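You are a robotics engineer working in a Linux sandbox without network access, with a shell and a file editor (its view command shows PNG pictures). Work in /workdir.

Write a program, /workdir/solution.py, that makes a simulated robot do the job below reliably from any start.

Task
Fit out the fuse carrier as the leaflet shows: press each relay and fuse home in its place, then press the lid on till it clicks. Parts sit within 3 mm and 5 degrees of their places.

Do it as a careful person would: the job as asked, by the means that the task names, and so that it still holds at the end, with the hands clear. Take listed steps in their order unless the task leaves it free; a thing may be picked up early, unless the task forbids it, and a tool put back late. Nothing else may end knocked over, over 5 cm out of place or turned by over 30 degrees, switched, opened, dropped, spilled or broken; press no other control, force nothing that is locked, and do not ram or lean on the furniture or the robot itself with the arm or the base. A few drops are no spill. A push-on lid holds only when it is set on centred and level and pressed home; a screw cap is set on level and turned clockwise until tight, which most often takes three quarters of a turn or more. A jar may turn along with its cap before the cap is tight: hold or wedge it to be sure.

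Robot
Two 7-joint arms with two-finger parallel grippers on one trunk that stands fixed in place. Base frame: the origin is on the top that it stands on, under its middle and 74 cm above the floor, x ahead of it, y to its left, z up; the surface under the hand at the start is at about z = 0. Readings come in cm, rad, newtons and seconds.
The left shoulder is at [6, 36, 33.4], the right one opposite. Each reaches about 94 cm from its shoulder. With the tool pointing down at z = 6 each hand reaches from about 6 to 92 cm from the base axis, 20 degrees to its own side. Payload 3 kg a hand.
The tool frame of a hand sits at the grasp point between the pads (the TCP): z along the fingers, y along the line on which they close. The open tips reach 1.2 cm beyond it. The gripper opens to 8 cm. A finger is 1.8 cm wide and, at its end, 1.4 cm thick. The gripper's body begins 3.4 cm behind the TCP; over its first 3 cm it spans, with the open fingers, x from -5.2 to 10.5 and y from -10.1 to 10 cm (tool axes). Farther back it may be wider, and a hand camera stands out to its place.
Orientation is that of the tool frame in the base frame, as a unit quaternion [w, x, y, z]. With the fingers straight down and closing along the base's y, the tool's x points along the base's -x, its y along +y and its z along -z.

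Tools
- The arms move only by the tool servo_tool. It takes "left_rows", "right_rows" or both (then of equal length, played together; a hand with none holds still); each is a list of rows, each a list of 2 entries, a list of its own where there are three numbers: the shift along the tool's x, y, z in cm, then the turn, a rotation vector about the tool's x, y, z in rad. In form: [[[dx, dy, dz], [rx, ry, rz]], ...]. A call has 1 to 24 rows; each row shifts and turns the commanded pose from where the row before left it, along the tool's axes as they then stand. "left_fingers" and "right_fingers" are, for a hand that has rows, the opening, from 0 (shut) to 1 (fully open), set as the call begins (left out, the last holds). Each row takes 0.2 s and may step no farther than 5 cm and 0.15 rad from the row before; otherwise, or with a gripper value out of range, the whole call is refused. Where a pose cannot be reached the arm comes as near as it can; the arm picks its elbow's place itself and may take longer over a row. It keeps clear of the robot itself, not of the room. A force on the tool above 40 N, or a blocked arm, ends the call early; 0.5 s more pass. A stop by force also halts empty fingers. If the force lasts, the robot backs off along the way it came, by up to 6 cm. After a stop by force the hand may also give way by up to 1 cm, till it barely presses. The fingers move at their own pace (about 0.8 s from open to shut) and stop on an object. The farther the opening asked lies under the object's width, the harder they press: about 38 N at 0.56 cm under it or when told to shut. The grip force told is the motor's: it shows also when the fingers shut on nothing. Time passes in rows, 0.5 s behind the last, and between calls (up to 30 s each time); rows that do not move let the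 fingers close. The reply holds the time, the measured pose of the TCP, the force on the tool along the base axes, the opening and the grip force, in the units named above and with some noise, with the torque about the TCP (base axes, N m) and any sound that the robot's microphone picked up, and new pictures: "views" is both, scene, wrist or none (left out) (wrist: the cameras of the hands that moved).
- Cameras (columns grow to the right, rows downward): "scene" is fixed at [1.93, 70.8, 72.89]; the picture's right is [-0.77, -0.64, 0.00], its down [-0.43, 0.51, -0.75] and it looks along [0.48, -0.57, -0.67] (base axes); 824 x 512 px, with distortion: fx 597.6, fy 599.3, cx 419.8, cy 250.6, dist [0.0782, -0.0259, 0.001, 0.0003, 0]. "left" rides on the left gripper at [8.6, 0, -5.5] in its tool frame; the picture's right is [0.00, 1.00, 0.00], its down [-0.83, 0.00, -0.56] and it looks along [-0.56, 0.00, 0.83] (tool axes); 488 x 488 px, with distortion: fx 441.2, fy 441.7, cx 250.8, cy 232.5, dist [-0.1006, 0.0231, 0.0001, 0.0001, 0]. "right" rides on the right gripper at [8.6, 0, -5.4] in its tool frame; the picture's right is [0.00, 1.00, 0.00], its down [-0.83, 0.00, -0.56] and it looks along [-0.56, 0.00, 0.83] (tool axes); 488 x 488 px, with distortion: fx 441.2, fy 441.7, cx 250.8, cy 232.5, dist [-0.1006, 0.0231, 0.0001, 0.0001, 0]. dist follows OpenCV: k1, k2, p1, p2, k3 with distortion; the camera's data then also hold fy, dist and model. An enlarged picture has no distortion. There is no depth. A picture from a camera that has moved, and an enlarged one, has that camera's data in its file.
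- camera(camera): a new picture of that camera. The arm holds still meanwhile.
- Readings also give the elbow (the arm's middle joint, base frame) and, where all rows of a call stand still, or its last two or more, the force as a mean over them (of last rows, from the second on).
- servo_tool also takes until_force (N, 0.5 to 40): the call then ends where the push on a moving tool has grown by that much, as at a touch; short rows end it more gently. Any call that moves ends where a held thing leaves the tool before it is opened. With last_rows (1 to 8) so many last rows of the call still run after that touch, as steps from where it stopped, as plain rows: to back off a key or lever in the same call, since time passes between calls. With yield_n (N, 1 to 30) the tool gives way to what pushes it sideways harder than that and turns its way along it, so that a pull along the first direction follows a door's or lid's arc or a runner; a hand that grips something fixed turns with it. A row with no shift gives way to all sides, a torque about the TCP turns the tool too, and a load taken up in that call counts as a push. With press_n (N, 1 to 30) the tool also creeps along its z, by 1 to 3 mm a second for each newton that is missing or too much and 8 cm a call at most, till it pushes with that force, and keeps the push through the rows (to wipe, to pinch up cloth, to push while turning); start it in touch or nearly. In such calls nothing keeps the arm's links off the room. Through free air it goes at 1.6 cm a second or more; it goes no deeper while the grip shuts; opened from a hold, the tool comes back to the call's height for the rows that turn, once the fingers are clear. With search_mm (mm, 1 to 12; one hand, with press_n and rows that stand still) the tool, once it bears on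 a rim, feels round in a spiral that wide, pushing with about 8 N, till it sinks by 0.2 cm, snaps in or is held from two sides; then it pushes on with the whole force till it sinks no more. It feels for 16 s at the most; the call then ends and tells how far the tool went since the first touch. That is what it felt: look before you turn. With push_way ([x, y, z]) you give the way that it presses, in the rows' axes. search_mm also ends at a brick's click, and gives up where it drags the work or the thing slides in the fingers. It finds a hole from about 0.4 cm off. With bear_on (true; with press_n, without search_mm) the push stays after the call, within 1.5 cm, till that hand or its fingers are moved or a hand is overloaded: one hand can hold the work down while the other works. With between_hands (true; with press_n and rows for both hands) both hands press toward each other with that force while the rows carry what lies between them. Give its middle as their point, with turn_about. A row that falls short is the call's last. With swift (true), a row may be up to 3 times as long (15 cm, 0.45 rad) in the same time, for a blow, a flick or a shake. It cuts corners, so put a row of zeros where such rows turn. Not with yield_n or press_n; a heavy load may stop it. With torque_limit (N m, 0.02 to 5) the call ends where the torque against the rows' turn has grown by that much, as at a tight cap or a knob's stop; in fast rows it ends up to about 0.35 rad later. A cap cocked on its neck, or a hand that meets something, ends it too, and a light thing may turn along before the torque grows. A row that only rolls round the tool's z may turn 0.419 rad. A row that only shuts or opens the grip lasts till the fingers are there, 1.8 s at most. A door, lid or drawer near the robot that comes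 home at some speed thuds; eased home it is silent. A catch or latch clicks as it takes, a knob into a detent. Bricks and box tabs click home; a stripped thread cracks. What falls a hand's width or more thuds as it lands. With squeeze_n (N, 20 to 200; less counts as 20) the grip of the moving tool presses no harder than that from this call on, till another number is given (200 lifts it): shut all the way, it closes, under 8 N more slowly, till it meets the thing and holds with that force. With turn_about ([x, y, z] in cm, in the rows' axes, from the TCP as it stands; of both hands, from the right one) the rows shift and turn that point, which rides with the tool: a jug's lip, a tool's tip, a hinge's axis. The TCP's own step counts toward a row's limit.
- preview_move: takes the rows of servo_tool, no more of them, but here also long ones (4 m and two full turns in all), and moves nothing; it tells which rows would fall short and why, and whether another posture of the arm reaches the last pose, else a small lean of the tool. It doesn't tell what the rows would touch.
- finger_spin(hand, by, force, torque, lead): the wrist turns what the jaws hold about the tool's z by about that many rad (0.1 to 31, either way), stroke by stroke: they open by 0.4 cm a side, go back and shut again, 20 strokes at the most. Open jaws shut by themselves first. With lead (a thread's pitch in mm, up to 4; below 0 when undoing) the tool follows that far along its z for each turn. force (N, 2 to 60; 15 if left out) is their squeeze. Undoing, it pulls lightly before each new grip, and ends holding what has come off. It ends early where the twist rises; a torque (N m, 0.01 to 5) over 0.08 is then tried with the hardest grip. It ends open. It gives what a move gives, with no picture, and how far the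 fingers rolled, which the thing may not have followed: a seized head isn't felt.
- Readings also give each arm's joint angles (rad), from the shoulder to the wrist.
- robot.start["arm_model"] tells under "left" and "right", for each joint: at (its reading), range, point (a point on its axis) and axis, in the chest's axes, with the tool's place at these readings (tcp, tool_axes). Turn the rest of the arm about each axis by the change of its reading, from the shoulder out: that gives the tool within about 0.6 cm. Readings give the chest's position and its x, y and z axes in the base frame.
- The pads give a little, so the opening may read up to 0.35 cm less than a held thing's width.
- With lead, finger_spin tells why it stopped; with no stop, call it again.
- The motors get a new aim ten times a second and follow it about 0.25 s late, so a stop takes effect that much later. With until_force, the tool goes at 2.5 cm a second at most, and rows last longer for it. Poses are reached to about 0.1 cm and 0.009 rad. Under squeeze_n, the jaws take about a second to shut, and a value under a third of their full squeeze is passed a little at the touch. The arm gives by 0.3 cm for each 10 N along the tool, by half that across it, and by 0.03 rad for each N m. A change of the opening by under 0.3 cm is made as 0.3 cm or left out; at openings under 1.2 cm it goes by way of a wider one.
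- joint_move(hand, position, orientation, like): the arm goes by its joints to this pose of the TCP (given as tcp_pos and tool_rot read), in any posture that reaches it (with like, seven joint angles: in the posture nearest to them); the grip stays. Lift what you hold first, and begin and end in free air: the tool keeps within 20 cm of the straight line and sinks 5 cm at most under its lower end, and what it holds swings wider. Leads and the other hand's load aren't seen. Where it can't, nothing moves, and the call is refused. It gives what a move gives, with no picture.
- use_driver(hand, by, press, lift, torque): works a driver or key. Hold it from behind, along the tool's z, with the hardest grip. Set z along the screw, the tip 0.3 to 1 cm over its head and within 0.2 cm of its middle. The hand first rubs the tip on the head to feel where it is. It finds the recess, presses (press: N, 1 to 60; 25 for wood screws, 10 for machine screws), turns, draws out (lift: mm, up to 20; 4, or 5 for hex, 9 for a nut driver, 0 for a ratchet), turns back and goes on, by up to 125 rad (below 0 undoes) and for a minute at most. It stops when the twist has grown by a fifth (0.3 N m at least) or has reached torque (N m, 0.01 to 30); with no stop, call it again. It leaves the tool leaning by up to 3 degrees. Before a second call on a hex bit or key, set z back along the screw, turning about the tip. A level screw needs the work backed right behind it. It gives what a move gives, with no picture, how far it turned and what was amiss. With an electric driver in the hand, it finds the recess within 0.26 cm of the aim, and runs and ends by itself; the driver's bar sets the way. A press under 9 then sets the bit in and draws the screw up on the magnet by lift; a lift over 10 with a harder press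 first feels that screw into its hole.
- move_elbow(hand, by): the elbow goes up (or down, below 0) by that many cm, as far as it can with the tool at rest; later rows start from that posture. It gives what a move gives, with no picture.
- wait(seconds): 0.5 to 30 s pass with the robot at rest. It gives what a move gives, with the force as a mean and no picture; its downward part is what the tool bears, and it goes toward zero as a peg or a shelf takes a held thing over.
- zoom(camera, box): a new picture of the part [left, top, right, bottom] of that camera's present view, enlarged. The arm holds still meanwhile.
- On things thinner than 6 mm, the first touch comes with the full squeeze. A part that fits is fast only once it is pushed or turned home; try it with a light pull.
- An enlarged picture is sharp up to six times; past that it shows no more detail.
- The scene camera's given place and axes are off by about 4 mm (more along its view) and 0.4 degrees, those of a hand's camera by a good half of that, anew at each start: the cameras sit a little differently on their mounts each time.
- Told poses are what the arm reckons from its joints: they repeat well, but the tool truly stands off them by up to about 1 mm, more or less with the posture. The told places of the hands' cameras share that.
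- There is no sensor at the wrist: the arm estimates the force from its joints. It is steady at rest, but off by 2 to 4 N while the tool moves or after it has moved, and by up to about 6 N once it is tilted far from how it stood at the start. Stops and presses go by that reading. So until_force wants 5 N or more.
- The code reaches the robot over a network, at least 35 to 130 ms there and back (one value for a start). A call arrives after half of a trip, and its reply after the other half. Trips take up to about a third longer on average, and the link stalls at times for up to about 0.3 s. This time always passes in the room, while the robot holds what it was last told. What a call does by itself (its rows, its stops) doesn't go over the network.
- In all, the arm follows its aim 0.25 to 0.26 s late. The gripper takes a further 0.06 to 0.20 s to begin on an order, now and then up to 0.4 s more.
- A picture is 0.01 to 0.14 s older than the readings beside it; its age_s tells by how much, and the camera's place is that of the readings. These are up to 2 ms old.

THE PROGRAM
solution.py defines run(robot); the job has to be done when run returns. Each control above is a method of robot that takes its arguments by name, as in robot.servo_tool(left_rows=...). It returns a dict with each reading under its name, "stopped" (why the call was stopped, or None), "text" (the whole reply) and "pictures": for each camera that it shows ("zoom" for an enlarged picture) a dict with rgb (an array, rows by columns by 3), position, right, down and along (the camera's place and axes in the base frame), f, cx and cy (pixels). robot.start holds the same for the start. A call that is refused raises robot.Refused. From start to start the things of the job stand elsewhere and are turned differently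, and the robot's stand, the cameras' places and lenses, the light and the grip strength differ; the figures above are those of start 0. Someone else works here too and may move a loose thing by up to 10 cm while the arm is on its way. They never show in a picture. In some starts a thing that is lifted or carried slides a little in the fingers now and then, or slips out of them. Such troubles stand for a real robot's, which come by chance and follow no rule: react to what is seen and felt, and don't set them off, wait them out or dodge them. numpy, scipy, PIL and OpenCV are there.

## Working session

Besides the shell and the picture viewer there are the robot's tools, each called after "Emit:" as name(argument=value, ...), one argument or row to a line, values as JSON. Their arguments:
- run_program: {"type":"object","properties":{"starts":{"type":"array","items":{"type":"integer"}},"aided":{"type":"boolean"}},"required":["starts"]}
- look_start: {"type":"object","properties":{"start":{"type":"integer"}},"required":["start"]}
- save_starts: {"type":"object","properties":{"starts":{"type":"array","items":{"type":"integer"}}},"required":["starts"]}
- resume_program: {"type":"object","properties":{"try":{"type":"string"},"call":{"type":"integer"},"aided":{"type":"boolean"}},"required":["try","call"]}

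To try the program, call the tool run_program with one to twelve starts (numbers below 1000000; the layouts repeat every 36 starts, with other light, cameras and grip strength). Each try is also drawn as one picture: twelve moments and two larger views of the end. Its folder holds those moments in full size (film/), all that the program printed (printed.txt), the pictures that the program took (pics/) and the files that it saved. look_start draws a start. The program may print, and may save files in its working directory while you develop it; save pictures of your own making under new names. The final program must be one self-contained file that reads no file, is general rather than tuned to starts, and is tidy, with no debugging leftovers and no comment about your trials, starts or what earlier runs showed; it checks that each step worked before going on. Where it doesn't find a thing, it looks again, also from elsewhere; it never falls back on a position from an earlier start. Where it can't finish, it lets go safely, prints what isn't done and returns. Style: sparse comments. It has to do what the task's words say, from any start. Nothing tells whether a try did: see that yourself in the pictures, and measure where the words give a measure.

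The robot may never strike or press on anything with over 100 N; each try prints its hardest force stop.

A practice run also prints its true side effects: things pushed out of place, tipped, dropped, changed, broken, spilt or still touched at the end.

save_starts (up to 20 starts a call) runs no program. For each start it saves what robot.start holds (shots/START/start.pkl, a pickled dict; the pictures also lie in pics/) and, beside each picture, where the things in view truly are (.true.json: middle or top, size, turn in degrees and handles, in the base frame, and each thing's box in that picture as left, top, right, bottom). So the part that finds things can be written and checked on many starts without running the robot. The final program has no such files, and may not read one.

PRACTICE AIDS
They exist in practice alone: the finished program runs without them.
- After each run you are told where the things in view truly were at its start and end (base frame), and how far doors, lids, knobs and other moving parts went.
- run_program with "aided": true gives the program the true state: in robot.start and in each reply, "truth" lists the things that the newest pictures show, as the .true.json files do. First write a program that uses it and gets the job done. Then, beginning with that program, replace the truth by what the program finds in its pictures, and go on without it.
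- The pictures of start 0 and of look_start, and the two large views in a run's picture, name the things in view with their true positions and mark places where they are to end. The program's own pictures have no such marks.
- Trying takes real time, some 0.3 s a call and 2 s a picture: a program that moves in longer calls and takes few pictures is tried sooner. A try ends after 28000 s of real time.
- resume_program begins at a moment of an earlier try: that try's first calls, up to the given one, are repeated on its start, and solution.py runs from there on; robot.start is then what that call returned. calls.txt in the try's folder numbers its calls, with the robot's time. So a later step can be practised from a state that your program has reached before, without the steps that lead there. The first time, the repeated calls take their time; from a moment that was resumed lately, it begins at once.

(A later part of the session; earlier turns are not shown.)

```bash
cd /workdir && cat src/a_math.py src/b_kin.py
```

```text
"""Fits out the fuse carrier: three relays, three fuses, then the lid. Lengths are in cm."""
import itertools

import cv2
import numpy as np
from scipy.optimize import least_squares
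from scipy.sparse.csgraph import dijkstra
from scipy.spatial.transform import Rotation

X, Y, Z = np.eye(3)
HANDS = ('left', 'right')
OTHER = {'left': 'right', 'right': 'left'}
SIDE = {'left': 1.0, 'right': -1.0}


class Setback(Exception):
    """A step did not work out and may be tried again."""


# ---------------------------------------------------------------- poses

def unit(v):
    v = np.asarray(v, float)
    return v / np.linalg.norm(v, axis=-1, keepdims=True)


def pose(p=(0, 0, 0), R=np.eye(3)):
    T = np.eye(4)
    T[:3, :3], T[:3, 3] = R, p
    return T


def shift(x=0.0, y=0.0, z=0.0):
    return pose((x, y, z))


def turn(axis, degrees):
    return pose(R=Rotation.from_rotvec(np.radians(degrees) * np.asarray(axis, float)).as_matrix())


def inv(T):
    return pose(-T[:3, :3].T @ T[:3, 3], T[:3, :3].T)


def apply(T, points):
    return np.asarray(points, float) @ T[:3, :3].T + T[:3, 3]


def rotvec(T):
    return Rotation.from_matrix(T[..., :3, :3]).as_rotvec()


def nudged(T, d):
    """T shifted by d[:3] and turned by d[3:] along its own axes."""
    return T @ pose(d[:3], cv2.Rodrigues(np.asarray(d[3:6], float))[0])


def gap_between(A, B):
    """Distance in cm and angle in degrees between two poses."""
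    D = inv(A) @ B
    return np.linalg.norm(D[:3, 3]), np.degrees(np.linalg.norm(rotvec(D)))


def heading(v):
    return np.degrees(np.arctan2(v[1], v[0]))


def flat(x, y, yaw=0.0, z=0.0):
    return shift(x, y, z) @ turn(Z, yaw)


def hand_down(p, yaw=0.0, pitch=0.0):
    """Fingers down; at yaw 0 the camera is on the robot's side, and a positive pitch raises it."""
    return pose(p) @ turn(Z, yaw) @ turn(Y, 180 + pitch)


# ---------------------------------------------------------------- arm kinematics

UPPER_ARM = np.array([8.25, 0, 31.6])
FOREARM = np.array([-8.25, 0, 38.4])
WRIST_TO_TCP = np.array([-8.8, 0, 20.7])


def about(axis, angles):
    """Rotation matrices about the y or the z axis."""
    R = np.zeros(np.shape(angles) + (3, 3))
    i, j, k = (2, 0, 1) if axis == 'y' else (0, 1, 2)
    R[..., i, i] = R[..., j, j] = np.cos(angles)
    R[..., j, i] = np.sin(angles)
    R[..., i, j] = -R[..., j, i]
    R[..., k, k] = 1
    return R


def hand_balls(gap):
    """The gripper as balls (x, y, z, radius with allowance) in its tool frame."""
    finger = [(0, 1.21), (0.7, 1.21), (1.4, 1.21), (1.4, 0.5), (0, 0.4), (1.4, -0.3), (1.9, -1.3), (2.4, -2.3)]
    balls = [(x, s * (gap / 2 + y), z, 0.0) for s in (-1, 1) for y, z in finger for x in (-0.9, -0.3, 0.3, 0.9)]
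    balls += [(x, y, -4.2, 1.1) for x in (-1.3, 1.3) for y in np.linspace(-9.3, 9.3, 13)]
    balls += [(0, y, z, 2.7) for y in np.linspace(-7.9, 7.9, 7) for z in (-6.2, -8.4)]
    balls += [(-4.4, y, z, 1.3) for y in (-0.6, 0.6) for z in (-5.4, -7.4)]
    balls += [(8.7, y, -5.4, 2.1) for y in (-0.4, 0.4)] + [(6.2, 0, -7.5, 1.3), (4.2, 0, -9, 1.3)]
    balls += [(0, y, -11.5, 2.7) for y in (-6.5, 6.5)] + [(0, 0, z, 5.2) for z in (-13, -17, -21, -24)]
    return np.array(balls, float)


class Chain:
    """Closed-form kinematics of one arm, for many postures at once."""

    def __init__(self, start, hand):
        model = start['arm_model'][hand]
        self.shoulder = np.add(model['point'][0], start['chest position'])
        self.low, self.high = np.array(model['range'], float).T
        self.sign = np.where(np.arange(7) % 2, 1.0, np.sign(model['axis'][0][2]))

    def links(self, q):
        """The rotation of each link, the elbow, the wrist and the tool pose."""
        angles = np.asarray(q, float).reshape(-1, 7) * self.sign
        R = list(itertools.accumulate((about('zy'[i % 2], angles[:, i]) for i in range(7)), np.matmul))
        elbow = self.shoulder + R[2] @ UPPER_ARM
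        wrist = elbow + R[3] @ FOREARM
        T = np.tile(np.eye(4), (len(angles), 1, 1))
        T[:, :3, :3], T[:, :3, 3] = R[6], wrist + R[5] @ WRIST_TO_TCP
        return R, elbow, wrist, T

    def tool(self, q):
        return self.links(q)[3]

    def balls(self, q, hand):
        """Centres and radii of balls that cover the arm and, as given in the tool frame, its hand."""
        R, elbow, wrist, T = self.links(q)
        sets = [(R[2], self.shoulder[None], [(0, 0, 23, 7), (8.25, 5, 31.6, 7), (8.25, -5, 31.6, 7)]),
                (R[4], wrist, [(0, 0, -30, 7), (0, 0, -23, 7), (0, 5.5, -16, 5), (0, -5.5, -16, 5),
                               (0, 7.5, -8, 5), (0, -7.5, -8, 5), (0, 7.5, 0, 6), (0, -7.5, 0, 6)]),
                (R[5], wrist, [(0, 0, 0, 6.5), (-4.4, 0, 0, 6)]),
                (R[6], T[:, :3, 3], hand)]
        centres = [np.asarray(b)[:, :3] @ turned.swapaxes(1, 2) + origin[:, None] for turned, origin, b in sets]
        return np.concatenate(centres, 1), np.concatenate([np.asarray(b)[:, 3] for _, _, b in sets])

    def strain(self, q):
        """Small for postures that are far from the joints' ends and keep the elbow up."""
        u = (2 * q - self.low - self.high) / (self.high - self.low)
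        return (u ** 8 * [1, 1, 1, 0.7, 1.5, 1, 1]).sum(-1) + q ** 2 @ [0.03, 0, 0.2, 0, 0.12, 0, 0]

    def postures(self, T, spare=0.07):
        """All postures that reach the tool pose T, on a fine grid of the last joint."""
        q7 = np.arange(self.low[6] + spare, self.high[6] - spare, 0.02) * self.sign[6]
        R6 = T[:3, :3] @ about('z', -q7)
        v6 = np.einsum('nji,nj->ni', R6, self.shoulder - T[:3, 3] + R6 @ WRIST_TO_TCP)
        a, b = np.linalg.norm(UPPER_ARM), np.linalg.norm(FOREARM)
        found = []
        with np.errstate(invalid='ignore'):
            q4 = (np.arccos(((v6 ** 2).sum(1) - a * a - b * b) / (2 * a * b))
                  + np.arcsin(UPPER_ARM[0] / a) - np.arcsin(FOREARM[0] / b))
            v4 = -(about('y', -q4) @ UPPER_ARM + FOREARM)
            swing = np.arccos(v4[:, 2] / np.hypot(v6[:, 0], v6[:, 2]))
            for q6 in (side * swing - np.arctan2(v6[:, 0], v6[:, 2]) for side in (1, -1)):
                u = np.einsum('nij,nj->ni', about('y', q6), v6) * np.sign(v4[:, :1])
                q5 = -np.arctan2(u[:, 1], u[:, 0])
                R3 = R6 @ about('y', -q6) @ about('z', -q5) @ about('y', -q4)
                for s in (1, -1):
                    q1 = np.arctan2(s * R3[:, 1, 2], s * R3[:, 0, 2])
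                    q3 = np.arctan2(s * R3[:, 2, 1], -s * R3[:, 2, 0])
                    found.append(np.c_[q1, s * np.arccos(R3[:, 2, 2]), q3, q4, q5, q6, q7])
            q = (np.concatenate(found) * self.sign - self.low) % (2 * np.pi) + self.low
            return q[((q > self.low + spare) & (q < self.high - spare)).all(1)]

    def follow(self, poses, q):
        """Postures that lead on from q through the poses, or None where the arm would have to flip."""
        track = []
        for T in poses:
            options = self.postures(T, 0.05)
            if not len(options):
                return None
            jump = np.abs(options - q) @ [0.4, 1, 0.4, 1, 0.7, 1, 0.7]
            best = np.argmin(jump + 0.3 * self.strain(options))
            if jump[best] > 1.0:
                return None
            q = options[best]
            track.append(q)
        return np.array(track)


# ---------------------------------------------------------------- obstacles

def block(T, low, high, radius=0.0):
    """A box between two corners in the frame T, grown by a radius."""
    low, high = np.asarray(low, float), np.asarray(high, float)
    return inv(T @ pose((low + high) / 2)), (high - low) / 2, radius


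def distance(points, solid):
    T, half, radius = solid
    d = np.abs(apply(T, points)) - half
    return np.linalg.norm(np.maximum(d, 0), axis=-1) + np.minimum(d.max(-1), 0) - radius


def clearance(centres, radii, solids):
    """The least gap between each set of balls and the solids; gaps over 5 cm count as 5."""
    gaps = np.full(len(centres), 5.0)
    middle = centres.mean(0)
    reach = np.linalg.norm(centres - middle, axis=2).max(0) + radii + 5
    for solid in solids:
        near = distance(middle, solid) < reach
        if near.any():
            gaps = np.minimum(gaps, (distance(centres[:, near], solid) - radii[near]).min(1))
    return gaps


def hand_clearance(poses, balls, solids):
    poses = np.asarray(poses).reshape(-1, 4, 4)
    return clearance(balls[:, :3] @ poses[:, :3, :3].swapaxes(1, 2) + poses[:, None, :3, 3], balls[:, 3], solids)
```

```bash
cd /workdir && cat src/c_rig.py
```

```text
# ---------------------------------------------------------------- the robot

BASE = np.eye(4)
TABLE = block(BASE, (-200, -200, -50), (200, 200, 0))
WALL = block(BASE, (67, -200, 0), (200, 200, 200))
POST = [block(BASE, (0, 0, 0), (0, 0, 5), 4.8),
        block(BASE, (-8, -2.4, 9.0), (7.1, 2.4, 10.8)),
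        block(shift(-0.3, 0, 10) @ turn(Y, -6.6), (-2.2, -1.5, 0), (2.2, 1.5, 90))]
STILL = [[0.0, 0.0, 0.0], [0.0, 0.0, 0.0]]
FULL_GAP = 8.0


def reading_pose(state, hand):
    w, x, y, z = state[hand + '_tool_rot']
    return pose(state[hand + '_tcp_pos'], Rotation.from_quat([x, y, z, w]).as_matrix())


def steps_between(A, B, step, angle=0.14):
    """Poses along the straight way from A to B, B being the last."""
    D = inv(A) @ B
    d = np.r_[D[:3, 3], rotvec(D)]
    n = max(1, int(np.ceil(max(np.linalg.norm(d[:3]) / step, np.linalg.norm(d[3:]) / angle))))
    return [nudged(A, d * (i + 1) / n) for i in range(n)]


class Rig:
    """The two arms: readings, straight moves, and joint moves that keep clear of all known things."""

    def __init__(self, robot):
        self.robot = robot
        self.state = dict(robot.start)
        self.chain = {hand: Chain(robot.start, hand) for hand in HANDS}
        self.load = {hand: np.zeros((0, 4)) for hand in HANDS}
        self.things = {}
        self.fixtures = [TABLE, WALL] + POST
        for chain in self.chain.values():
            foot = pose(chain.shoulder * [1, 1, 0])
            self.fixtures += [block(foot, (0, 0, 0), (0, 0, 30), 7.5), block(foot, (-16, -9.5, 0), (1, 9.5, 1.6)),
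                              block(foot, (-14, -7.5, 0), (0, 7.5, 13)), block(pose(chain.shoulder), 0 * Z, 0 * Z, 11)]

    def call(self, name, **arguments):
        try:
            reply = getattr(self.robot, name)(**arguments)
        except self.robot.Refused as refusal:
            raise Setback(f'{name} was refused: {refusal}')
        self.state.update(reply)
        trace(self, name, arguments, reply)  #DBG
        return reply

    def tool(self, hand):
        return reading_pose(self.state, hand)

    def joints(self, hand):
        return np.array(self.state[hand + '_joint angles'], float)

    def gap(self, hand):
        return self.state[hand + '_finger_gap']

    def force(self, hand):
        return np.array(self.state[hand + '_force'], float)

    def hand(self, hand):
        return np.r_[hand_balls(self.gap(hand)), self.load[hand]]

    def scenery(self, skip=()):
        return self.fixtures + [solid for name, solids in self.things.items() if name not in skip for solid in solids]

    def arm_solids(self, hand, q):
        balls = self.hand(hand)
        centres, radii = self.chain[hand].balls(q, np.r_[balls[:64:7], balls[64:]])
        return [block(pose(centre), 0 * Z, 0 * Z, max(radius, 0.8)) for centre, radius in zip(centres[0], radii)]

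    def solids(self, hand, skip=()):
        return self.scenery(skip) + self.arm_solids(OTHER[hand], self.joints(OTHER[hand]))

    def line(self, hand, goal, step=3.5, gap=None, **options):
        """Straight move of the tool; returns why it stopped early, or None."""
        poses = [self.tool(hand)]
        poses += steps_between(poses[0], goal, step)
        rows = [[D[:3, 3].tolist(), rotvec(D).tolist()] for D in (inv(a) @ b for a, b in zip(poses, poses[1:]))]
        if gap is not None:
            options[hand + '_fingers'] = gap / FULL_GAP
        for first in range(0, len(rows), 24):
            stopped = self.call('servo_tool', **{hand + '_rows': rows[first:first + 24]}, **options)['stopped']
            if stopped:
                return stopped
        return None

    def glide(self, hand, goal, **options):
        """A straight move that has to arrive."""
        stopped = self.line(hand, goal, **options)
        miss, angle = gap_between(self.tool(hand), goal)
        if stopped or miss > 0.6 or angle > 4:
            raise Setback(f'the {hand} hand fell short by {miss:.1f} cm ({stopped})')

    def fingers(self, hand, gap, **options):
        self.call('servo_tool', **{hand + '_rows': [STILL], hand + '_fingers': gap / FULL_GAP}, **options)
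        return self.gap(hand)

    def press(self, hand, newtons, rows, **options):
        return self.call('servo_tool', **{hand + '_rows': [STILL] * rows}, press_n=newtons, **options)

    def options(self, hand, goal, onward=(), solids=None, balls=None, count=8):
        """Clear postures for the goal, best first, from which the tool can go on through further poses."""
        chain = self.chain[hand]
        solids = self.solids(hand) if solids is None else solids
        balls = self.hand(hand) if balls is None else balls
        large = balls[balls[:, 3] > 4]
        q = chain.postures(goal)
        cost = chain.strain(q) + 0.12 * np.abs(q - self.joints(hand)).max(1)
        for _ in range(count):
            if not np.isfinite(cost).any():
                return
            best, least = q[cost.argmin()], cost.min()
            cost[np.abs(q - best).max(1) < 0.5] = np.inf
            track = chain.follow(onward, best) if len(onward) else best[None]
            if (track is not None and clearance(*chain.balls(best, balls), solids)[0] > 0.7
                    and clearance(*chain.balls(track, large), solids).min() > 0.7):
                yield best, max(least, chain.strain(track).max())

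    def route(self, hand, end):
        """Postures through which joint moves lead clear of everything to the end posture, or None."""
        chain, solids, balls = self.chain[hand], self.solids(hand), self.hand(hand)
        start = self.joints(hand)

        def gaps(q):
            return clearance(*chain.balls(q, balls), solids)

        def is_clear(a, b):
            along = gaps(np.linspace(a, b, 3 + int(np.abs(b - a).max() / 0.04)))
            return along.min() > min(2.0, along[0] - 0.3, along[-1] - 0.3)

        if is_clear(start, end):
            return [end]
        nodes = []
        for q in (start, end):
            T = chain.tool(q)[0]
            for way in (Z, -T[:3, 2], unit((30, 0, 45) - T[:3, 3])):
                for length in (6, 14, 26):
                    track = chain.follow(steps_between(T, pose(way * length) @ T, 4), q)
                    nodes += [] if track is None else [track[-1]]
        for q1, q2, q7 in itertools.product((-0.7, 0.1, 0.9), (-0.9, -0.4), (start[6], end[6])):
            nodes.append([q1, q2, 0, 1.6 - q2 * 1.2, 0, 1.3, q7])
        rng = np.random.default_rng(0)
        scattered = start + rng.random((30, 7)) * (end - start) + rng.normal(0, 0.3, (30, 7)) - [0, 0.35, 0, 0, 0, 0, 0]
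        nodes = np.clip(np.r_[nodes, scattered], chain.low + 0.1, chain.high - 0.1)
        nodes = np.r_[[start, end], nodes[gaps(nodes) > 2.5]]
        length = np.abs(nodes[:, None] - nodes).max(2) + 0.5
        length[0, 1], checked = np.inf, set()
        for _ in range(120):
            before = dijkstra(length, indices=0, return_predecessors=True)[1]
            if before[1] < 0:
                break
            way = [1]
            while way[0]:
                way.insert(0, before[way[0]])
            for edge in zip(way, way[1:]):
                if edge not in checked and not is_clear(*nodes[list(edge)]):
                    length[edge] = np.inf
                    break
                checked.add(edge)
            else:
                return list(nodes[way[1:]])
        return None

    def swing(self, hand, q):
        """A joint move, split where the tool would stray too far for a single one."""
        start = self.joints(hand)
        poses = self.chain[hand].tool(np.linspace(start, q, 13))
        p = poses[:, :3, 3]
        if (np.linalg.norm(p - np.linspace(p[0], p[-1], 13), axis=1).max() > 15
                or p[:, 2].min() < min(p[0, 2], p[-1, 2]) - 3.5):
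            self.swing(hand, (start + q) / 2)
            return self.swing(hand, q)
        x, y, z, w = Rotation.from_matrix(poses[-1, :3, :3]).as_quat().tolist()
        reply = self.call('joint_move', hand=hand, position=p[-1].tolist(), orientation=[w, x, y, z], like=q.tolist())
        if reply['stopped'] or gap_between(self.tool(hand), poses[-1])[0] > 1.5:
            raise Setback(f'the {hand} arm did not arrive ({reply["stopped"]})')

    def travel(self, hand, goal, onward=(), skip=()):
        """Brings the tool to the goal by a clear way."""
        why = 'no clear way'
        for q, _ in self.options(hand, goal, onward, self.solids(hand, skip)):
            try:
                way = self.route(hand, q)
                for via in way or ():
                    self.swing(hand, via)
                if way:
                    return
            except Setback as setback:
                why = setback
                if self.state['stopped']:
                    break
        raise Setback(f'the {hand} arm could not travel: {why}')
```

```bash
cd /workdir && cat src/d_vision.py src/e_parts.py
```

```text
# ---------------------------------------------------------------- pictures

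WOOD = np.array([1.21, 1.0, 0.75])
# hue, its tolerance, and the saturation from which a pixel counts
HUES = {'red': (1, 8, 0.33), 'orange': (18.5, 6, 0.44), 'yellow': (46.5, 7, 0.52), 'green': (133, 28, 0.27),
        'blue': (222, 11, 0.37), 'brass': (41, 10, 0.47), 'wood': (32.5, 6, 0.25)}


def ramp(x, zero, one):
    return np.clip((x - zero) / (one - zero), 0, 1)


def white_balance(rgb):
    """Channel gains that give the bench its usual colour."""
    pixels = rgb.reshape(-1, 3)[::5].astype(float) + 1
    r, g, b = pixels.T
    bench = pixels[(r > 1.06 * g) & (g > 1.1 * b) & (r > 50) & (r < 245)]
    return WOOD / np.median(bench / bench[:, 1:2], 0) if len(bench) > 3000 else None


class View:
    """A picture without distortion and the pose of its camera (x right, y down, z along)."""

    def __init__(self, picture, mount=BASE, gains=1.0):
        self.told = pose(picture['position'], Rotation.from_matrix(
            np.c_[picture['right'], picture['down'], picture['along']]).as_matrix())
        self.pose = self.told @ mount
        self.f, self.centre = picture['f'], np.array([picture['cx'], picture['cy']])
        self.rgb = cv2.GaussianBlur((picture['rgb'] * gains).astype(np.float32), (0, 0), 0.8)
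        self.size = np.array(self.rgb.shape[1::-1])
        self.maps = {}

    @property
    def eye(self):
        return self.pose[:3, 3]

    def project(self, points):
        local = apply(inv(self.pose), points)
        return self.f * local[..., :2] / np.maximum(local[..., 2:], 0.1) + self.centre

    def inside(self, pixels, border=1):
        return ((pixels > border) & (pixels < self.size - 1 - border)).all(-1)

    def at_height(self, pixels, z):
        flat_rays = (np.asarray(pixels, float) - self.centre) / self.f
        rays = flat_rays @ self.pose[:3, :2].T + self.pose[:3, 2]
        return self.eye + rays * ((z - self.eye[2]) / np.minimum(rays[..., 2], -0.05))[..., None]

    def scale(self, point):
        """Pixels per cm at that point."""
        return self.f / np.linalg.norm(point - self.eye)

    @staticmethod
    def sample(image, pixels):
        grid = np.asarray(pixels, np.float32)
        found = cv2.remap(image, grid.reshape(-1, grid.shape[-2], 2), None, cv2.INTER_LINEAR,
                          borderMode=cv2.BORDER_REPLICATE)
        return found.reshape(grid.shape[:-1] + image.shape[2:])

    def brightness(self):
        """How bright the bench is in this picture."""
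        bench = self.rgb[..., 0][self.likeness('wood') > 0.7]
        return np.percentile(bench, 60) if len(bench) > 5000 else 140.0

    def likeness(self, material):
        """For each pixel, from 0 to 1, how well it fits the material."""
        if material not in self.maps:
            hue, saturation, value = cv2.split(cv2.cvtColor(self.rgb + 2, cv2.COLOR_RGB2HSV))
            if material in HUES:
                middle, width, least = HUES[material]
                fit = (ramp(np.abs((hue - middle + 180) % 360 - 180), 1.5 * width, 0.6 * width)
                       * ramp(saturation, least - 0.07, least + 0.07) * ramp(value, 15, 30))
            elif material == 'black':
                fit = ramp(value, 90, 55) * ramp(saturation, 0.45, 0.3)
            elif material == 'grey':
                value *= 140 / self.brightness()
                fit = ramp(saturation, 0.27, 0.17) * ramp(value, 55, 100) * ramp(value, 240, 195)
            elif material == 'paper':
                fit = ramp(saturation, 0.28, 0.2) * ramp(value, 80, 110) * ramp(self.rgb[..., 0] - self.rgb[..., 2], 0, 5)
            else:
                fit = ramp(saturation, 0.33, 0.22) * ramp(value, 70, 105)
            self.maps[material] = fit.astype(np.float32)
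        return self.maps[material]


def hidden(points, eye, solids):
    """Which points the solids screen from the eye."""
    screened = np.zeros(points.shape[:-1], bool)
    for T, half, radius in solids:
        start = apply(T, points)
        step = 1 / (apply(T, eye) - start + 1e-9)
        a, b = (-half - radius - start) * step, (half + radius - start) * step
        screened |= np.maximum(np.minimum(a, b).max(-1), 0) < np.minimum(np.maximum(a, b).min(-1), 1)
    return screened


# ---------------------------------------------------------------- fitting shapes to pictures

def spaced(a, b, pitch):
    n = max(1, int(np.linalg.norm(np.subtract(b, a)) / pitch))
    return np.linspace(a, b, 2 * n + 1)[1::2]


class Shape:
    """Rounded boxes and flat plates, kept as samples of their edges and faces."""

    def __init__(self, boxes, plates=(), pitch=0.2):
        self.solids, edges, faces = [], [], []
        for material, low, high, radius in boxes:
            middle, half = np.add(low, high) / 2, np.subtract(high, low) / 2
            for i, j, k in ((0, 1, 2), (1, 2, 0), (2, 0, 1)):
                along, u, v = BASE[i, :3], BASE[j, :3], BASE[k, :3]
                for n, m in itertools.product((u, -u), (v, -v)):
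                    centre, reach = middle + (n + m) * (half - radius), along * (half[i] - radius)
                    edges += [(p, along, n, m, n + m, radius, material) for p in spaced(centre - reach, centre + reach, pitch)]
                spots = [a + b for a in spaced(-u * half, u * half, 2 * pitch) for b in spaced(-v * half, v * half, 2 * pitch)]
                faces += [(middle + n * half + p, n * 4 * half[j] * half[k] / len(spots), material)
                          for n in (along, -along) for p in spots]
            self.solids.append(block(BASE, middle - half + 0.3 * radius + 0.02, middle + half - 0.3 * radius - 0.02))
        for material, corners, radius in plates:
            corners = np.array(corners, float)
            middle, area = corners.mean(0), np.cross(corners, np.roll(corners, -1, 0)).sum(0) / 2
            for a, b in zip(corners, np.roll(corners, -1, 0)):
                out = unit(np.cross(b - a, area))
                edges += [(p - radius * out, unit(b - a), area, -area, out, radius, material) for p in spaced(a, b, pitch)]
            faces += [((middle + p) / 2 + 0.01 * unit(n), n / len(corners), material) for n in (area, -area) for p in corners]
            half = np.maximum(np.ptp(corners, axis=0) / 2 - 0.12, 0)
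            self.solids.append(block(BASE, middle - half - 0.002, middle + half + 0.002))
        self.edges = [np.array(column) for column in zip(*edges)]
        self.faces = [np.array(column) for column in zip(*faces)]

    def score(self, view, poses, screens=()):
        """For each pose, the visible area in cm2 that has the right colour less the rest, and all visible area."""
        points, areas, materials = self.faces
        R, t = poses[:, :3, :3], poses[:, None, :3, 3]
        eyes = (view.eye - t) @ R
        world = points @ R.swapaxes(1, 2) + t
        pixels = view.project(world)
        sight = eyes - points
        weight = np.maximum((sight * areas).sum(-1), 0) / np.linalg.norm(sight, axis=-1) ** 3
        weight *= np.median((eyes ** 2).sum(-1)) * view.inside(pixels)
        weight *= ~hidden(np.broadcast_to(points, sight.shape), eyes, self.solids) & ~hidden(world, view.eye, screens)
        fit = np.zeros(weight.shape)
        for material in set(materials):
            fit[:, materials == material] = view.sample(view.likeness(material), pixels[:, materials == material])
        return (weight * (2 * fit - 1)).sum(1), weight.sum(1)

    def outline(self, view, T, screens):
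        """The visible edge samples: points, outward directions, materials, and which are creases."""
        points, along, n, m, out, radius, materials = self.edges
        eye = apply(inv(T), view.eye)
        sight = eye - points
        facing = ((n * sight).sum(1) > 0).astype(int) + ((m * sight).sum(1) > 0)
        side = unit(np.cross(along, sight))
        side *= np.sign((side * out).sum(1) + 1e-9)[:, None]
        points = points + radius[:, None] * np.where(facing[:, None] == 2, unit(out), side)
        keep = (facing > 0) & ~hidden(points, eye, self.solids)
        keep &= ~hidden(apply(T, points + 0.05 * side), view.eye, screens) & view.inside(view.project(apply(T, points)), 4)
        return points[keep], along[keep], side[keep], materials[keep], facing[keep] == 2

    def matches(self, view, T, reach, screens):
        """For visible edge samples: points, picture normals, where the edge is found, and how clearly."""
        points, along, side, materials, crease = self.outline(view, T, screens)
        if not len(points):
            return points, np.zeros((0, 2)), np.zeros((0, 2)), np.zeros(0)
        pixels = view.project(apply(T, points))
        tangent = unit(view.project(apply(T, points + 0.01 * along)) - pixels)
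        normal = tangent[:, ::-1] * [1, -1]
        normal *= np.sign(((view.project(apply(T, points + 0.01 * side)) - pixels) * normal).sum(1))[:, None]
        scale = view.scale(T[:3, 3])
        step = max(scale * min(reach / 8, 0.025), 0.7)
        n = int(reach * scale / step) + 7
        offsets = np.arange(-n, n + 1) * step
        grid = (pixels[:, None, None] + offsets[:, None] * normal[:, None, None]
                + np.linspace(-0.06, 0.06, 5)[:, None, None] * scale * tangent[:, None, None])
        colour = np.sqrt(view.sample(view.rgb, grid).mean(1) + 10)
        slope = np.linalg.norm(colour[:, 7:-5] - colour[:, 5:-7], axis=-1)
        fit = np.zeros(colour.shape[:2])
        for material in set(materials):
            fit[materials == material] = view.sample(view.likeness(material), grid[materials == material]).mean(1)
        fit = (fit[:, :-2] + fit[:, 1:-1] + fit[:, 2:]) / 3
        inner, outer = fit[:, 1:-9], fit[:, 9:-1]
        typical = np.where(crease[:, None], 0.6 * inner * outer, (0.1 + 0.9 * inner) * (1 - 0.65 * outer))
        response = np.tanh(slope / 1.2) * typical * np.exp(-0.5 * (offsets[6:-6] / (reach * scale)) ** 2)
        response[:, 1:-1] *= (slope[:, 1:-1] >= slope[:, :-2]) & (slope[:, 1:-1] >= slope[:, 2:])
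        best = response[:, 1:-1].argmax(1) + 1
        a, b, c = (slope[np.arange(len(best)), best + i] for i in (-1, 0, 1))
        found = offsets[6 + best] + step * np.clip(0.5 * (a - c) / np.minimum(a - 2 * b + c, -1e-6), -1, 1)
        return points, normal, pixels + found[:, None] * normal, response[np.arange(len(best)), best]

    def fit(self, views, T, prior, reaches=(0.5, 0.35, 0.25, 0.15, 0.1, 0.07), screens=()):
        """Moves the pose T onto the edges in the views; prior(T) gives further residuals in sigmas."""
        support = 0.0
        for reach in reaches:
            found = [self.matches(view, T, reach, screens) for view in views]
            clarity = np.concatenate([f[3] for f in found])

            def misses(pose_):
                return np.concatenate([((view.project(apply(pose_, points)) - target) * normal).sum(1) / view.scale(T[:3, 3])
                                       for view, (points, normal, target, _) in zip(views, found)])

            for _ in range(3):
                miss, belief = misses(T), prior(T)
                weight = np.sqrt(clarity / (1 + (3 * miss / reach) ** 2) ** 2) / (0.6 * reach)
                trials = [nudged(T, d) for d in np.eye(6) * 1e-4]
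                J = np.array([np.r_[weight * (misses(trial) - miss), prior(trial) - belief] for trial in trials]).T / 1e-4
                T = nudged(T, -np.linalg.solve(J.T @ J + np.diag([1, 1, 1, 9, 9, 9]), J.T @ np.r_[weight * miss, belief]))
            support = (clarity * np.exp(-0.5 * (misses(T) / 0.04) ** 2)).sum() / max(len(clarity), 20)
        return T, support


def near(reference, cm, degrees):
    """A prior that holds a pose near the reference, with sigmas along and about the reference's axes."""
    sigmas = np.r_[np.broadcast_to(cm, 3), np.radians(np.broadcast_to(degrees, 3))]
    back = inv(reference)

    def prior(T):
        D = back @ T
        return np.r_[D[:3, 3], cv2.Rodrigues(D[:3, :3])[0].ravel()] / sigmas
    return prior


# ---------------------------------------------------------------- the parts

def blade(material, root, across, width, length, tip, taper):
    outline = [(-width, 0), (-width, taper - length), (-tip, -length), (tip, -length), (width, taper - length), (width, 0)]
    return material, [np.array([*root, z]) + across * s / 2 for s, z in outline], 0.04


class Part:
    """A relay or fuse. Its frame lies under its body, z up, and is the socket's frame once it is seated."""

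    def __init__(self, kind, colour, label, seat):
        self.kind, self.colour, self.name = kind, colour, f'{colour} {label} {kind}'
        self.seat = shift(*seat)
        self.pose = None
        if kind == 'relay':
            self.half, self.height, self.pins = np.array([1.4, 1.4]), 2.6, 1.1
            boxes = [(colour, (-1.39, -1.39, 0.26), (1.39, 1.39, 2.6), 0.12),
                     ('black', (-1.4, -1.4, 0), (1.4, 1.4, 0.26), 0.05)]
            blades = [blade('brass', root, across, 0.64, 1.11, 0.36, 0.24)
                      for root, across in (((0.84, 0), Y), ((-0.84, 0), X), ((0, 0.84), X), ((0, -0.84), X))]
            self.turns = [turn(Z, a) for a in (0, 90, 180, 270)]
            self.rests = [turn(Y, 90) @ T for T in self.turns] + [BASE, turn(Y, 180)]
        else:
            self.half, self.height, self.pins = np.array([0.45, 1.46]), 2.16, 1.24
            boxes = [(colour, (-0.385, -1.415, 0), (0.385, 1.415, 1.88), 0.14),
                     (colour, (-0.45, -1.46, 1.83), (0.45, 1.46, 2.165), 0.08)]
            blades = [blade('silver', (0, y), Y, 0.82, 1.24, 0.54, 0.26) for y in (-0.83, 0.83)]
            self.turns = [BASE, turn(Z, 180)]
            self.rests = [turn(Y, 90), turn(X, 90), BASE, turn(Y, 180)]
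        self.shape = Shape(boxes, blades)
        self.middle = np.array([0, 0, (boxes[0][1][2] + self.height) / 2])
        self.corners = np.array([(x * self.half[0], y * self.half[1], z) for x in (-1, 1) for y in (-1, 1) for z in (0, self.height)]
                                + [point for _, outline, _ in blades for point in outline[2:4]])

    def solids(self, T):
        return [block(T, (*-self.half, 0), (*self.half, self.height)),
                block(T, self.corners[8:].min(0) - 0.1, self.corners[8:].max(0) * [1, 1, 0] + 0.1)]

    def blobs(self, view):
        """Pixel centres of patches with this part's colour and about its size, the largest first."""
        mask = view.likeness(self.colour) > 0.5
        if self.colour == 'grey':
            mask &= np.abs(view.rgb.max(2) / view.brightness() - 1.13) < 0.33
        scale = view.scale(view.at_height(view.size / 2, 1.5))
        size = max(3, int(scale * (0.9 if self.colour in ('grey', 'yellow') else 0.35)))
        mask = cv2.morphologyEx(mask.astype(np.uint8), cv2.MORPH_CLOSE, np.ones((1 + 2 * int(scale * 0.1),) * 2))
        mask = cv2.morphologyEx(mask, cv2.MORPH_OPEN, cv2.getStructuringElement(cv2.MORPH_ELLIPSE, (size | 1,) * 2))
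        _, _, stats, centres = cv2.connectedComponentsWithStats(mask)
        areas = [stat[4] / view.scale(view.at_height(centre, 1.5)) ** 2 for stat, centre in zip(stats[1:], centres[1:])]
        return [centres[1 + i] for i in np.argsort(areas)[::-1] if 1.2 < areas[i] < 24]

    def locate(self, view, pixel, screens, floor=0.0):
        """The pose of the loose part around that pixel, and how well it explains the picture."""
        rng = np.random.default_rng(0)

        def laid(R, pixels):
            poses = np.tile(BASE, (len(R), 1, 1))
            poses[:, :3, :3] = R
            poses[:, :3, 3] = view.at_height(pixels, floor - (R[:, 2] @ (self.corners - self.middle).T).min(1)) - R @ self.middle
            return poses, self.shape.score(view, poses, screens)[0]

        R = np.array([(turn(Z, yaw) @ rest)[:3, :3] for rest in self.rests for yaw in range(0, 360, 15)])
        poses, scores = laid(R, np.tile(pixel, (len(R), 1)))
        seeds = distinct(poses, scores, 6, 35)
        found = []
        for T in seeds:
            found.append((T, self.shape.score(view, T[None], screens)[0][0]))
            for sigma in (1.0, 0.7, 0.4):
                jitter = rng.normal(0, sigma, (50, 5)) * (np.arange(50) > 0)[:, None]
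                poses, scores = laid(Rotation.from_rotvec(jitter[:, :3] * [0.27, 0.27, 0.12]).as_matrix() @ T[:3, :3],
                                     view.project(apply(T, self.middle)) + jitter[:, 3:] * 0.25 * view.scale(T[:3, 3]))
                T = poses[scores.argmax()]
            found.append((T, scores.max()))
        poses, scores = map(np.array, zip(*found))
        fits = [self.settle([view], T, self.resting(T, floor), screens)
                for T in seeds[:2] + distinct(poses, scores, 4, 12)]
        return max(fits, key=lambda fit: fit[1])

    def resting(self, T, floor):
        """A prior for a part that lies about as T does, on the bench or on something low."""
        about_there = near(T, 3.0, 14)
        return lambda P: np.r_[about_there(P), (apply(P, self.corners)[:, 2].min() - floor) / 0.3]

    def settle(self, views, T, prior, screens, reaches=(0.5, 0.35, 0.25, 0.18, 0.12, 0.08)):
        """Refines the pose T, trying each way round that the part could be, and rates it from 0 to about 1."""
        T, _ = self.shape.fit(views, T, prior, reaches[:2], screens)
        poses = np.array([T @ way for way in self.turns])
        way = self.turns[sum(self.shape.score(view, poses, screens)[0] for view in views).argmax()]
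        T, support = self.shape.fit(views, T @ way, lambda P: prior(P @ inv(way)), reaches[2:], screens)
        score, area = np.mean([self.shape.score(view, T[None], screens) for view in views], 0)[:, 0]
        return T, score / (area + 4 * self.half[0] + 3) + 0.8 * support


def distinct(poses, scores, count, degrees):
    """The best few poses whose z axes differ by more than that angle."""
    chosen, scores = [], scores.copy()
    while len(chosen) < count and np.isfinite(scores).any():
        chosen.append(poses[scores.argmax()])
        scores[poses[:, :3, 2] @ chosen[-1][:3, 2] > np.cos(np.radians(degrees))] = -np.inf
    return chosen


def make_parts():
    relays = [('yellow', 'FUEL', 0.0), ('green', 'FAN', 4.6), ('grey', 'HORN', -4.6)]
    fuses = [('blue', '60 A', 0.0), ('red', '50 A', 4.6), ('orange', '40 A', -4.6)]
    return ([Part('relay', colour, label, (2.4, y)) for colour, label, y in relays]
            + [Part('fuse', colour, label, (-2.8, y)) for colour, label, y in fuses])
```

```bash
cd /workdir && cat src/f_fixed.py; cat mk.sh dev/dbg.py dev/t_lib.py dev/vis.py dev/data.py
```

```text
# ---------------------------------------------------------------- carrier, lid and leaflet

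class Lettering:
    """White words on a dark top: (ink centre x, ink centre y, box centre y, length, ink area) each."""

    def __init__(self, words, letter, half):
        self.words, self.letter, self.half = np.array(words), letter, half

    @staticmethod
    def rectified(view, T, half, pitch, blur=0.0):
        a, b = (np.arange(-round(h / pitch), round(h / pitch) + 1) * pitch for h in half)
        points = apply(T, np.stack(np.meshgrid(a, b, [0], indexing='ij'), -1)[:, :, 0])
        key = 'ink', round(blur * view.scale(T[:3, 3]), 1)
        if key not in view.maps:
            view.maps[key] = cv2.GaussianBlur(view.rgb.min(2), (0, 0), max(key[1], 0.1))
        return view.sample(view.maps[key], view.project(points)), points, a, b

    def template(self, pitch):
        a, b = (np.arange(-round(h / pitch), round(h / pitch) + 1) * pitch for h in self.half)
        return sum(np.outer(ramp(np.abs(a - x) - self.letter / 2, pitch, -pitch), ramp(np.abs(b - y) - length / 2, pitch, -pitch))
                   for x, _, y, length, _ in self.words).astype(np.float32)

    def match(self, view, T, reach, pitch, yaws, screens=()):
        """The best correlation of the words within reach of T, and the pose that gives it."""
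        best, template = (-1.0, T), self.template(pitch)
        for yaw in yaws:
            turned = T @ turn(Z, yaw)
            image, points, _, _ = self.rectified(view, turned, np.add(self.half, reach), pitch, 0.5 * pitch)
            valid = view.inside(view.project(points)) & ~hidden(points + 0.1 * Z, view.eye, screens)
            if valid.sum() < 50:
                continue
            image = np.where(valid, image, np.percentile(image[valid], 25)) + 6 * (np.indices(valid.shape).sum(0) % 2)
            fit = cv2.matchTemplate(image.astype(np.float32), template, cv2.TM_CCOEFF_NORMED)
            offset = (np.array(np.unravel_index(fit.argmax(), fit.shape)) - np.array(fit.shape) // 2) * pitch
            if fit.max() > best[0]:
                best = fit.max(), turned @ shift(*offset)
        return best

    def search(self, views, z):
        """The pose of a level top at height z that shows in one of the views, or None."""
        found = [(*self.match(view, pose(view.at_height(view.size / 2, z)), 26, 0.25, range(0, 360, 6)), view) for view in views]
        for fit, T, view in sorted(found, key=lambda f: -f[0])[:3]:
            T = self.match(view, T, 0.6, 0.1, np.arange(-4, 4.1))[1]
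            T, count = self.read(view, T, near(T, (1, 1, 0.2), (0.3, 0.3, 5)))
            if fit > 0.45 and count >= 5:
                return T
        return None

    def read(self, view, T, prior, screens=()):
        """Refines the pose T from the ink centres of the words in full view; also tells how many these are."""
        count = 0
        for _ in range(4):
            model, seen = [], []
            for x, y, middle, length, area in self.words:
                half = self.letter / 2 + 0.3, length / 2 + 0.16
                image, points, a, b = self.rectified(view, T @ shift(x, middle), half, 0.03)
                rim = points[::4, ::8]
                if not view.inside(view.project(rim)).all() or hidden(rim + 0.1 * Z, view.eye, screens).any():
                    continue
                dark, bright = np.percentile(image, (15, 95))
                ink = ramp(image, dark + 0.15 * (bright - dark), bright)
                if bright > 1.35 * dark and 0.6 < ink.sum() * 0.03 ** 2 / area < 1.7 and ink[[0, -1]].mean() < 0.12:
                    model.append((x, y, 0))
                    seen.append(view.project(apply(T, (x + ink.sum(1) @ a / ink.sum(), middle + ink.sum(0) @ b / ink.sum(), 0))))
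            count = len(model)
            if not count:
                break
            sigma = 0.012 * view.scale(T[:3, 3]) + 0.05
            fit = least_squares(lambda d: np.r_[(view.project(apply(nudged(T, d), model)) - seen).ravel() / sigma, prior(nudged(T, d))],
                                np.zeros(6), loss='soft_l1', f_scale=2.0, x_scale=[1, 1, 1, 0.1, 0.1, 0.1])
            T = nudged(T, fit.x)
        return T, count


CARRIER_TOP = 4.4
CARRIER_WORDS = Lettering([(-4.07, -4.53, -4.56, 1.55, 0.47), (-4.07, 0.10, 0.04, 1.55, 0.5), (-4.07, 4.695, 4.64, 1.55, 0.5),
                           (0.335, -4.605, -4.57, 2.02, 0.7), (0.335, 0.07, 0.02, 1.98, 0.63), (0.335, 4.607, 4.63, 1.5, 0.53)],
                          0.56, (5.0, 7.3))
LID_TOP, LID_HANDLE, LID_SKIRT = 4.4, 1.8, 1.3
LID_WORDS = Lettering([(s * 3.23, s * y, s * middle, length, area) for s in (1, -1) for y, middle, length, area in
                       ((-3.05, -3.07, 3.0, 1.25), (-0.3, -0.33, 1.96, 0.82), (2.68, 2.75, 3.58, 1.39))], 0.68, (5.0, 7.3))
LEAFLET_LEAN = turn(Y, 29.5)


def carrier_solids(T):
    """The carrier, whose frame is the middle of its top, with its plate and bolts."""
    return ([block(T, (-5.15, -7.53, -4.4), (5.15, 7.53, 0)), block(T, (-5.6, -7.85, -4.4), (5.6, 7.85, -1.3)),
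             block(T, (-6.75, -10.4, -5), (6.75, 10.4, -3.8))]
            + [block(T @ shift(x, y), (-0.3, -0.3, -5), (0.3, 0.3, -3.5), 0.25) for x in (-5.72, 5.72) for y in (-9.38, 9.38)])


def rack_solids(T):
    """The two racks, which are fixed to the bench on either side of the carrier."""
    return [block(T @ shift(-3.8, 23.5), (-2.6, -9.55, -5), (2.6, 9.55, -2.7)),
            block(T @ shift(-6.7, -23.5), (-1.8, -8.95, -5), (1.8, 8.95, -2.6))]


def lid_solids(T):
    """The lid, whose frame is the middle of its top, and its handle."""
    return [block(T, (-5.5, -7.9, -LID_TOP), (5.5, 7.9, 0)), block(T, (-0.6, -2.9, 0), (0.6, 2.9, LID_HANDLE))]


def leaflet_solids(T):
    """The leaflet, whose frame is the middle of its front edge: front sheet, foot and back."""
    return [block(T @ LEAFLET_LEAN, (0.1, -21, 0), (2.5, 21, 30.5), 0.3), block(T, (0, -21, 0), (19.3, 21, 0.1), 0.2),
            block(T, (14, -21, 0), (19.3, 21, 26.5))]


def find_leaflet(views):
    """The pose of the leaflet, from the paper inside and the bench outside the edges of its front sheet, or None."""
    def rate(guesses, inset):
        along, up = np.linspace(-19, 19, 20), np.linspace(2, 16, 8)
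        rim = [np.r_[np.c_[0 * along, along, 0 * along + d], np.c_[0 * up, 0 * up + 21 - d, up], np.c_[0 * up, 0 * up + d - 21, up]]
               for d in (inset, -inset)]
        points = apply(LEAFLET_LEAN, np.concatenate(rim)) @ about('z', guesses[:, 2]).swapaxes(1, 2) + guesses[:, None] * [1, 1, 0]
        total = 0
        for view in views:
            pixels = view.project(points)
            paper = view.sample(view.likeness('paper') - 0.7 * view.likeness('wood'), pixels).reshape(len(guesses), 2, -1)
            total += ((paper[:, 0] - paper[:, 1]) * view.inside(pixels).reshape(paper.shape).all(1)).sum(1)
        return total

    best = np.array([45.0, 0, 0])
    for span, steps, inset in (((21, 40, 0.75), (22, 21, 21), 1.6), ((2, 6, 0.08), (9, 17, 9), 0.7), ((0.6, 1.2, 0.03), (9, 9, 9), 0.3)):
        guesses = best + np.array(list(itertools.product(*(np.linspace(-s, s, n) for s, n in zip(span, steps)))))
        scores = rate(guesses, inset)
        best = guesses[scores > scores.max() - 0.3].mean(0) if inset < 1 else guesses[scores.argmax()]
    return flat(*best[:2], np.degrees(best[2])) if scores.max() > 20 else None

#!/bin/sh
cat src/a_math.py src/b_kin.py src/c_rig.py dev/dbg.py dev/t_lib.py dev/$1.py > solution.py

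import pickle, os, time
np.set_printoptions(precision=2, suppress=True, linewidth=170)
LOG = []
def trace(rig, name, a, o):
    if name in ('zoom', 'camera', 'preview_move'): return
    hs = [h for h in HANDS if h + '_rows' in a or a.get('hand') == h] or HANDS
    kw = {k: (round(v, 2) if isinstance(v, float) else v) for k, v in a.items() if not k.endswith('_rows') and k not in ('hand', 'position', 'orientation', 'like')}
    snd = [l for l in o['text'].split('\n') if l.strip() and not l.startswith(('left_', 'right_', 'time_s', 'chest', 'left joints', 'right joints', 'stopped'))]
    for h in hs:
        print(f"  [{o['time_s']:.1f}] {name[:5]} {h[0]} {kw or ''}", o[h + '_tcp_pos'], 'F', o[h + '_force'], 'gap', o[h + '_finger_gap'], 'q', np.round(o[h + '_joint angles'], 1) if name == 'joint_move' else '', (o['stopped'] or '')[:90], '|'.join(snd)[:300])
class Bot(Rig):
    watch='~'
    def __init__(s,robot):
        s.st=robot.start if 'arm_model' in robot.start else pickle.load(open('/workdir/shots/0/start.pkl','rb'))
        robot.start.setdefault('arm_model',s.st['arm_model']); robot.start.setdefault('chest position',s.st['chest position'])
        super().__init__(robot); s.log=[]
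        L=flat(55,13.4,0)
        s.things=dict(leaflet=[block(L@shift(-9.5)@turn(Y,29.5),(0,-21,0),(3,21,30.5))],carrier=[block(flat(30,3),(-5.5,-7.9,0),(5.5,7.9,4.4))],
          lid=[block(flat(39.6,-28.3,106),(-7.9,-5.5,0),(7.9,5.5,6.2))],rack=[block(flat(26.2,26.5),(-2.6,-9.5,0),(2.6,9.5,1.7))])
    def pic(s,h,tag,P=None,half=3):
        box=[0,0,488,488]
        if P is not None:
            p=s.st['pictures'][h]; T0=reading_pose(s.st,h)
            Tc=s.tool(h)@inv(T0)@pose(p['position'],np.c_[p['right'],p['down'],p['along']]); d=apply(inv(Tc),P); x=d[:2]/d[2]
            u=x*(1-.1*x@x)*441+[251,232]; w=min(244,441*half/d[2]); u=np.clip(u,w,488-w); box=[int(v) for v in(*(u-w),*(u+w))]
        o=s.robot.zoom(camera=h,box=box)
        s.log.append(dict(tag=tag,cam=h,pic=o['pictures']['zoom'],truth=o.get('truth'),state={k:v for k,v in s.state.items() if k not in('pictures','arm_model')}))
        for t in o.get('truth',[]):
            if s.watch in t['name']: print('   ',tag,t['name'],t['centre'],t['yaw'],t['tilt'])
        pickle.dump(s.log,open('log.pkl','wb'))
        return o
def handover(A,x=30,z=18,beta=30,yaw=-30):
    sg=SIDE[A]; u=np.array([0,sg*np.sin(np.radians(beta)),-np.cos(np.radians(beta))]); w=np.array([0,-sg*np.cos(np.radians(beta)),-np.sin(np.radians(beta))])
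    return flat(x,0,yaw*sg,z)@pose(R=np.c_[u,np.cross(w,u),w])
def park(h): return hand_down((30,SIDE[h]*66,42),SIDE[h]*50)
import sys,time; sys.path[:0]=['/workdir/dev','/workdir/tmp']
from data import *; from mo import mont
import glob as _g
for _f in sorted(_g.glob('/workdir/src/[a-f]_*.py')): exec(compile(open(_f).read(),_f,'exec'))
np.set_printoptions(precision=2,suppress=True,linewidth=170)
def draw(view,shape,T,screens=(),im=None,col=(255,0,255),txt=None):
    if im is None: im=np.clip(view.rgb,0,255).astype(np.uint8)[:,:,::-1].copy()
    p,a,_,_,cr=shape.outline(view,T,screens)
    for u,v,c in zip(view.project(apply(T,p-.06*a)),view.project(apply(T,p+.06*a)),cr):
        cv2.line(im,tuple((u*16).astype(int)),tuple((v*16).astype(int)),(255,255,0) if c else col,1,cv2.LINE_AA,4)
    if txt: cv2.putText(im,txt,(5,30),0,1,(0,0,255),2)
    return im
def gains_of(tags,h):
    return np.mean([white_balance(t['pic']['rgb']) for t in tags if t['tag']=='full' and t['cam']==h],0)
PARTS={p.colour:p for p in make_parts()}
import glob,json,cv2,numpy as np,pickle
def load(s):
    d=[g for g in glob.glob(f'/workdir/runs/0??_start{s}') if g.split('/')[-1][:3] in('009','010','011','012')][0]
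    j=json.load(open(d+'/tags.json')); fs=sorted(glob.glob(d+'/pics/*_zoom.png')); assert len(fs)==len(j['tags'])
    for t,f in zip(j['tags'],fs):
        p={k:(np.array(v) if isinstance(v,list) else v) for k,v in json.load(open(f[:-3]+'json')).items()}
        p['rgb']=cv2.imread(f)[:,:,::-1].copy(); t['pic']=p
    T=j['truth']
    for x in json.load(open(f'/workdir/shots/{s}/pics/000_scene.true.json'))['things']: T.setdefault(x['name'],x)
    return j['tags'],T
def start(s): return pickle.load(open(f'/workdir/shots/{s}/start.pkl','rb'))
```

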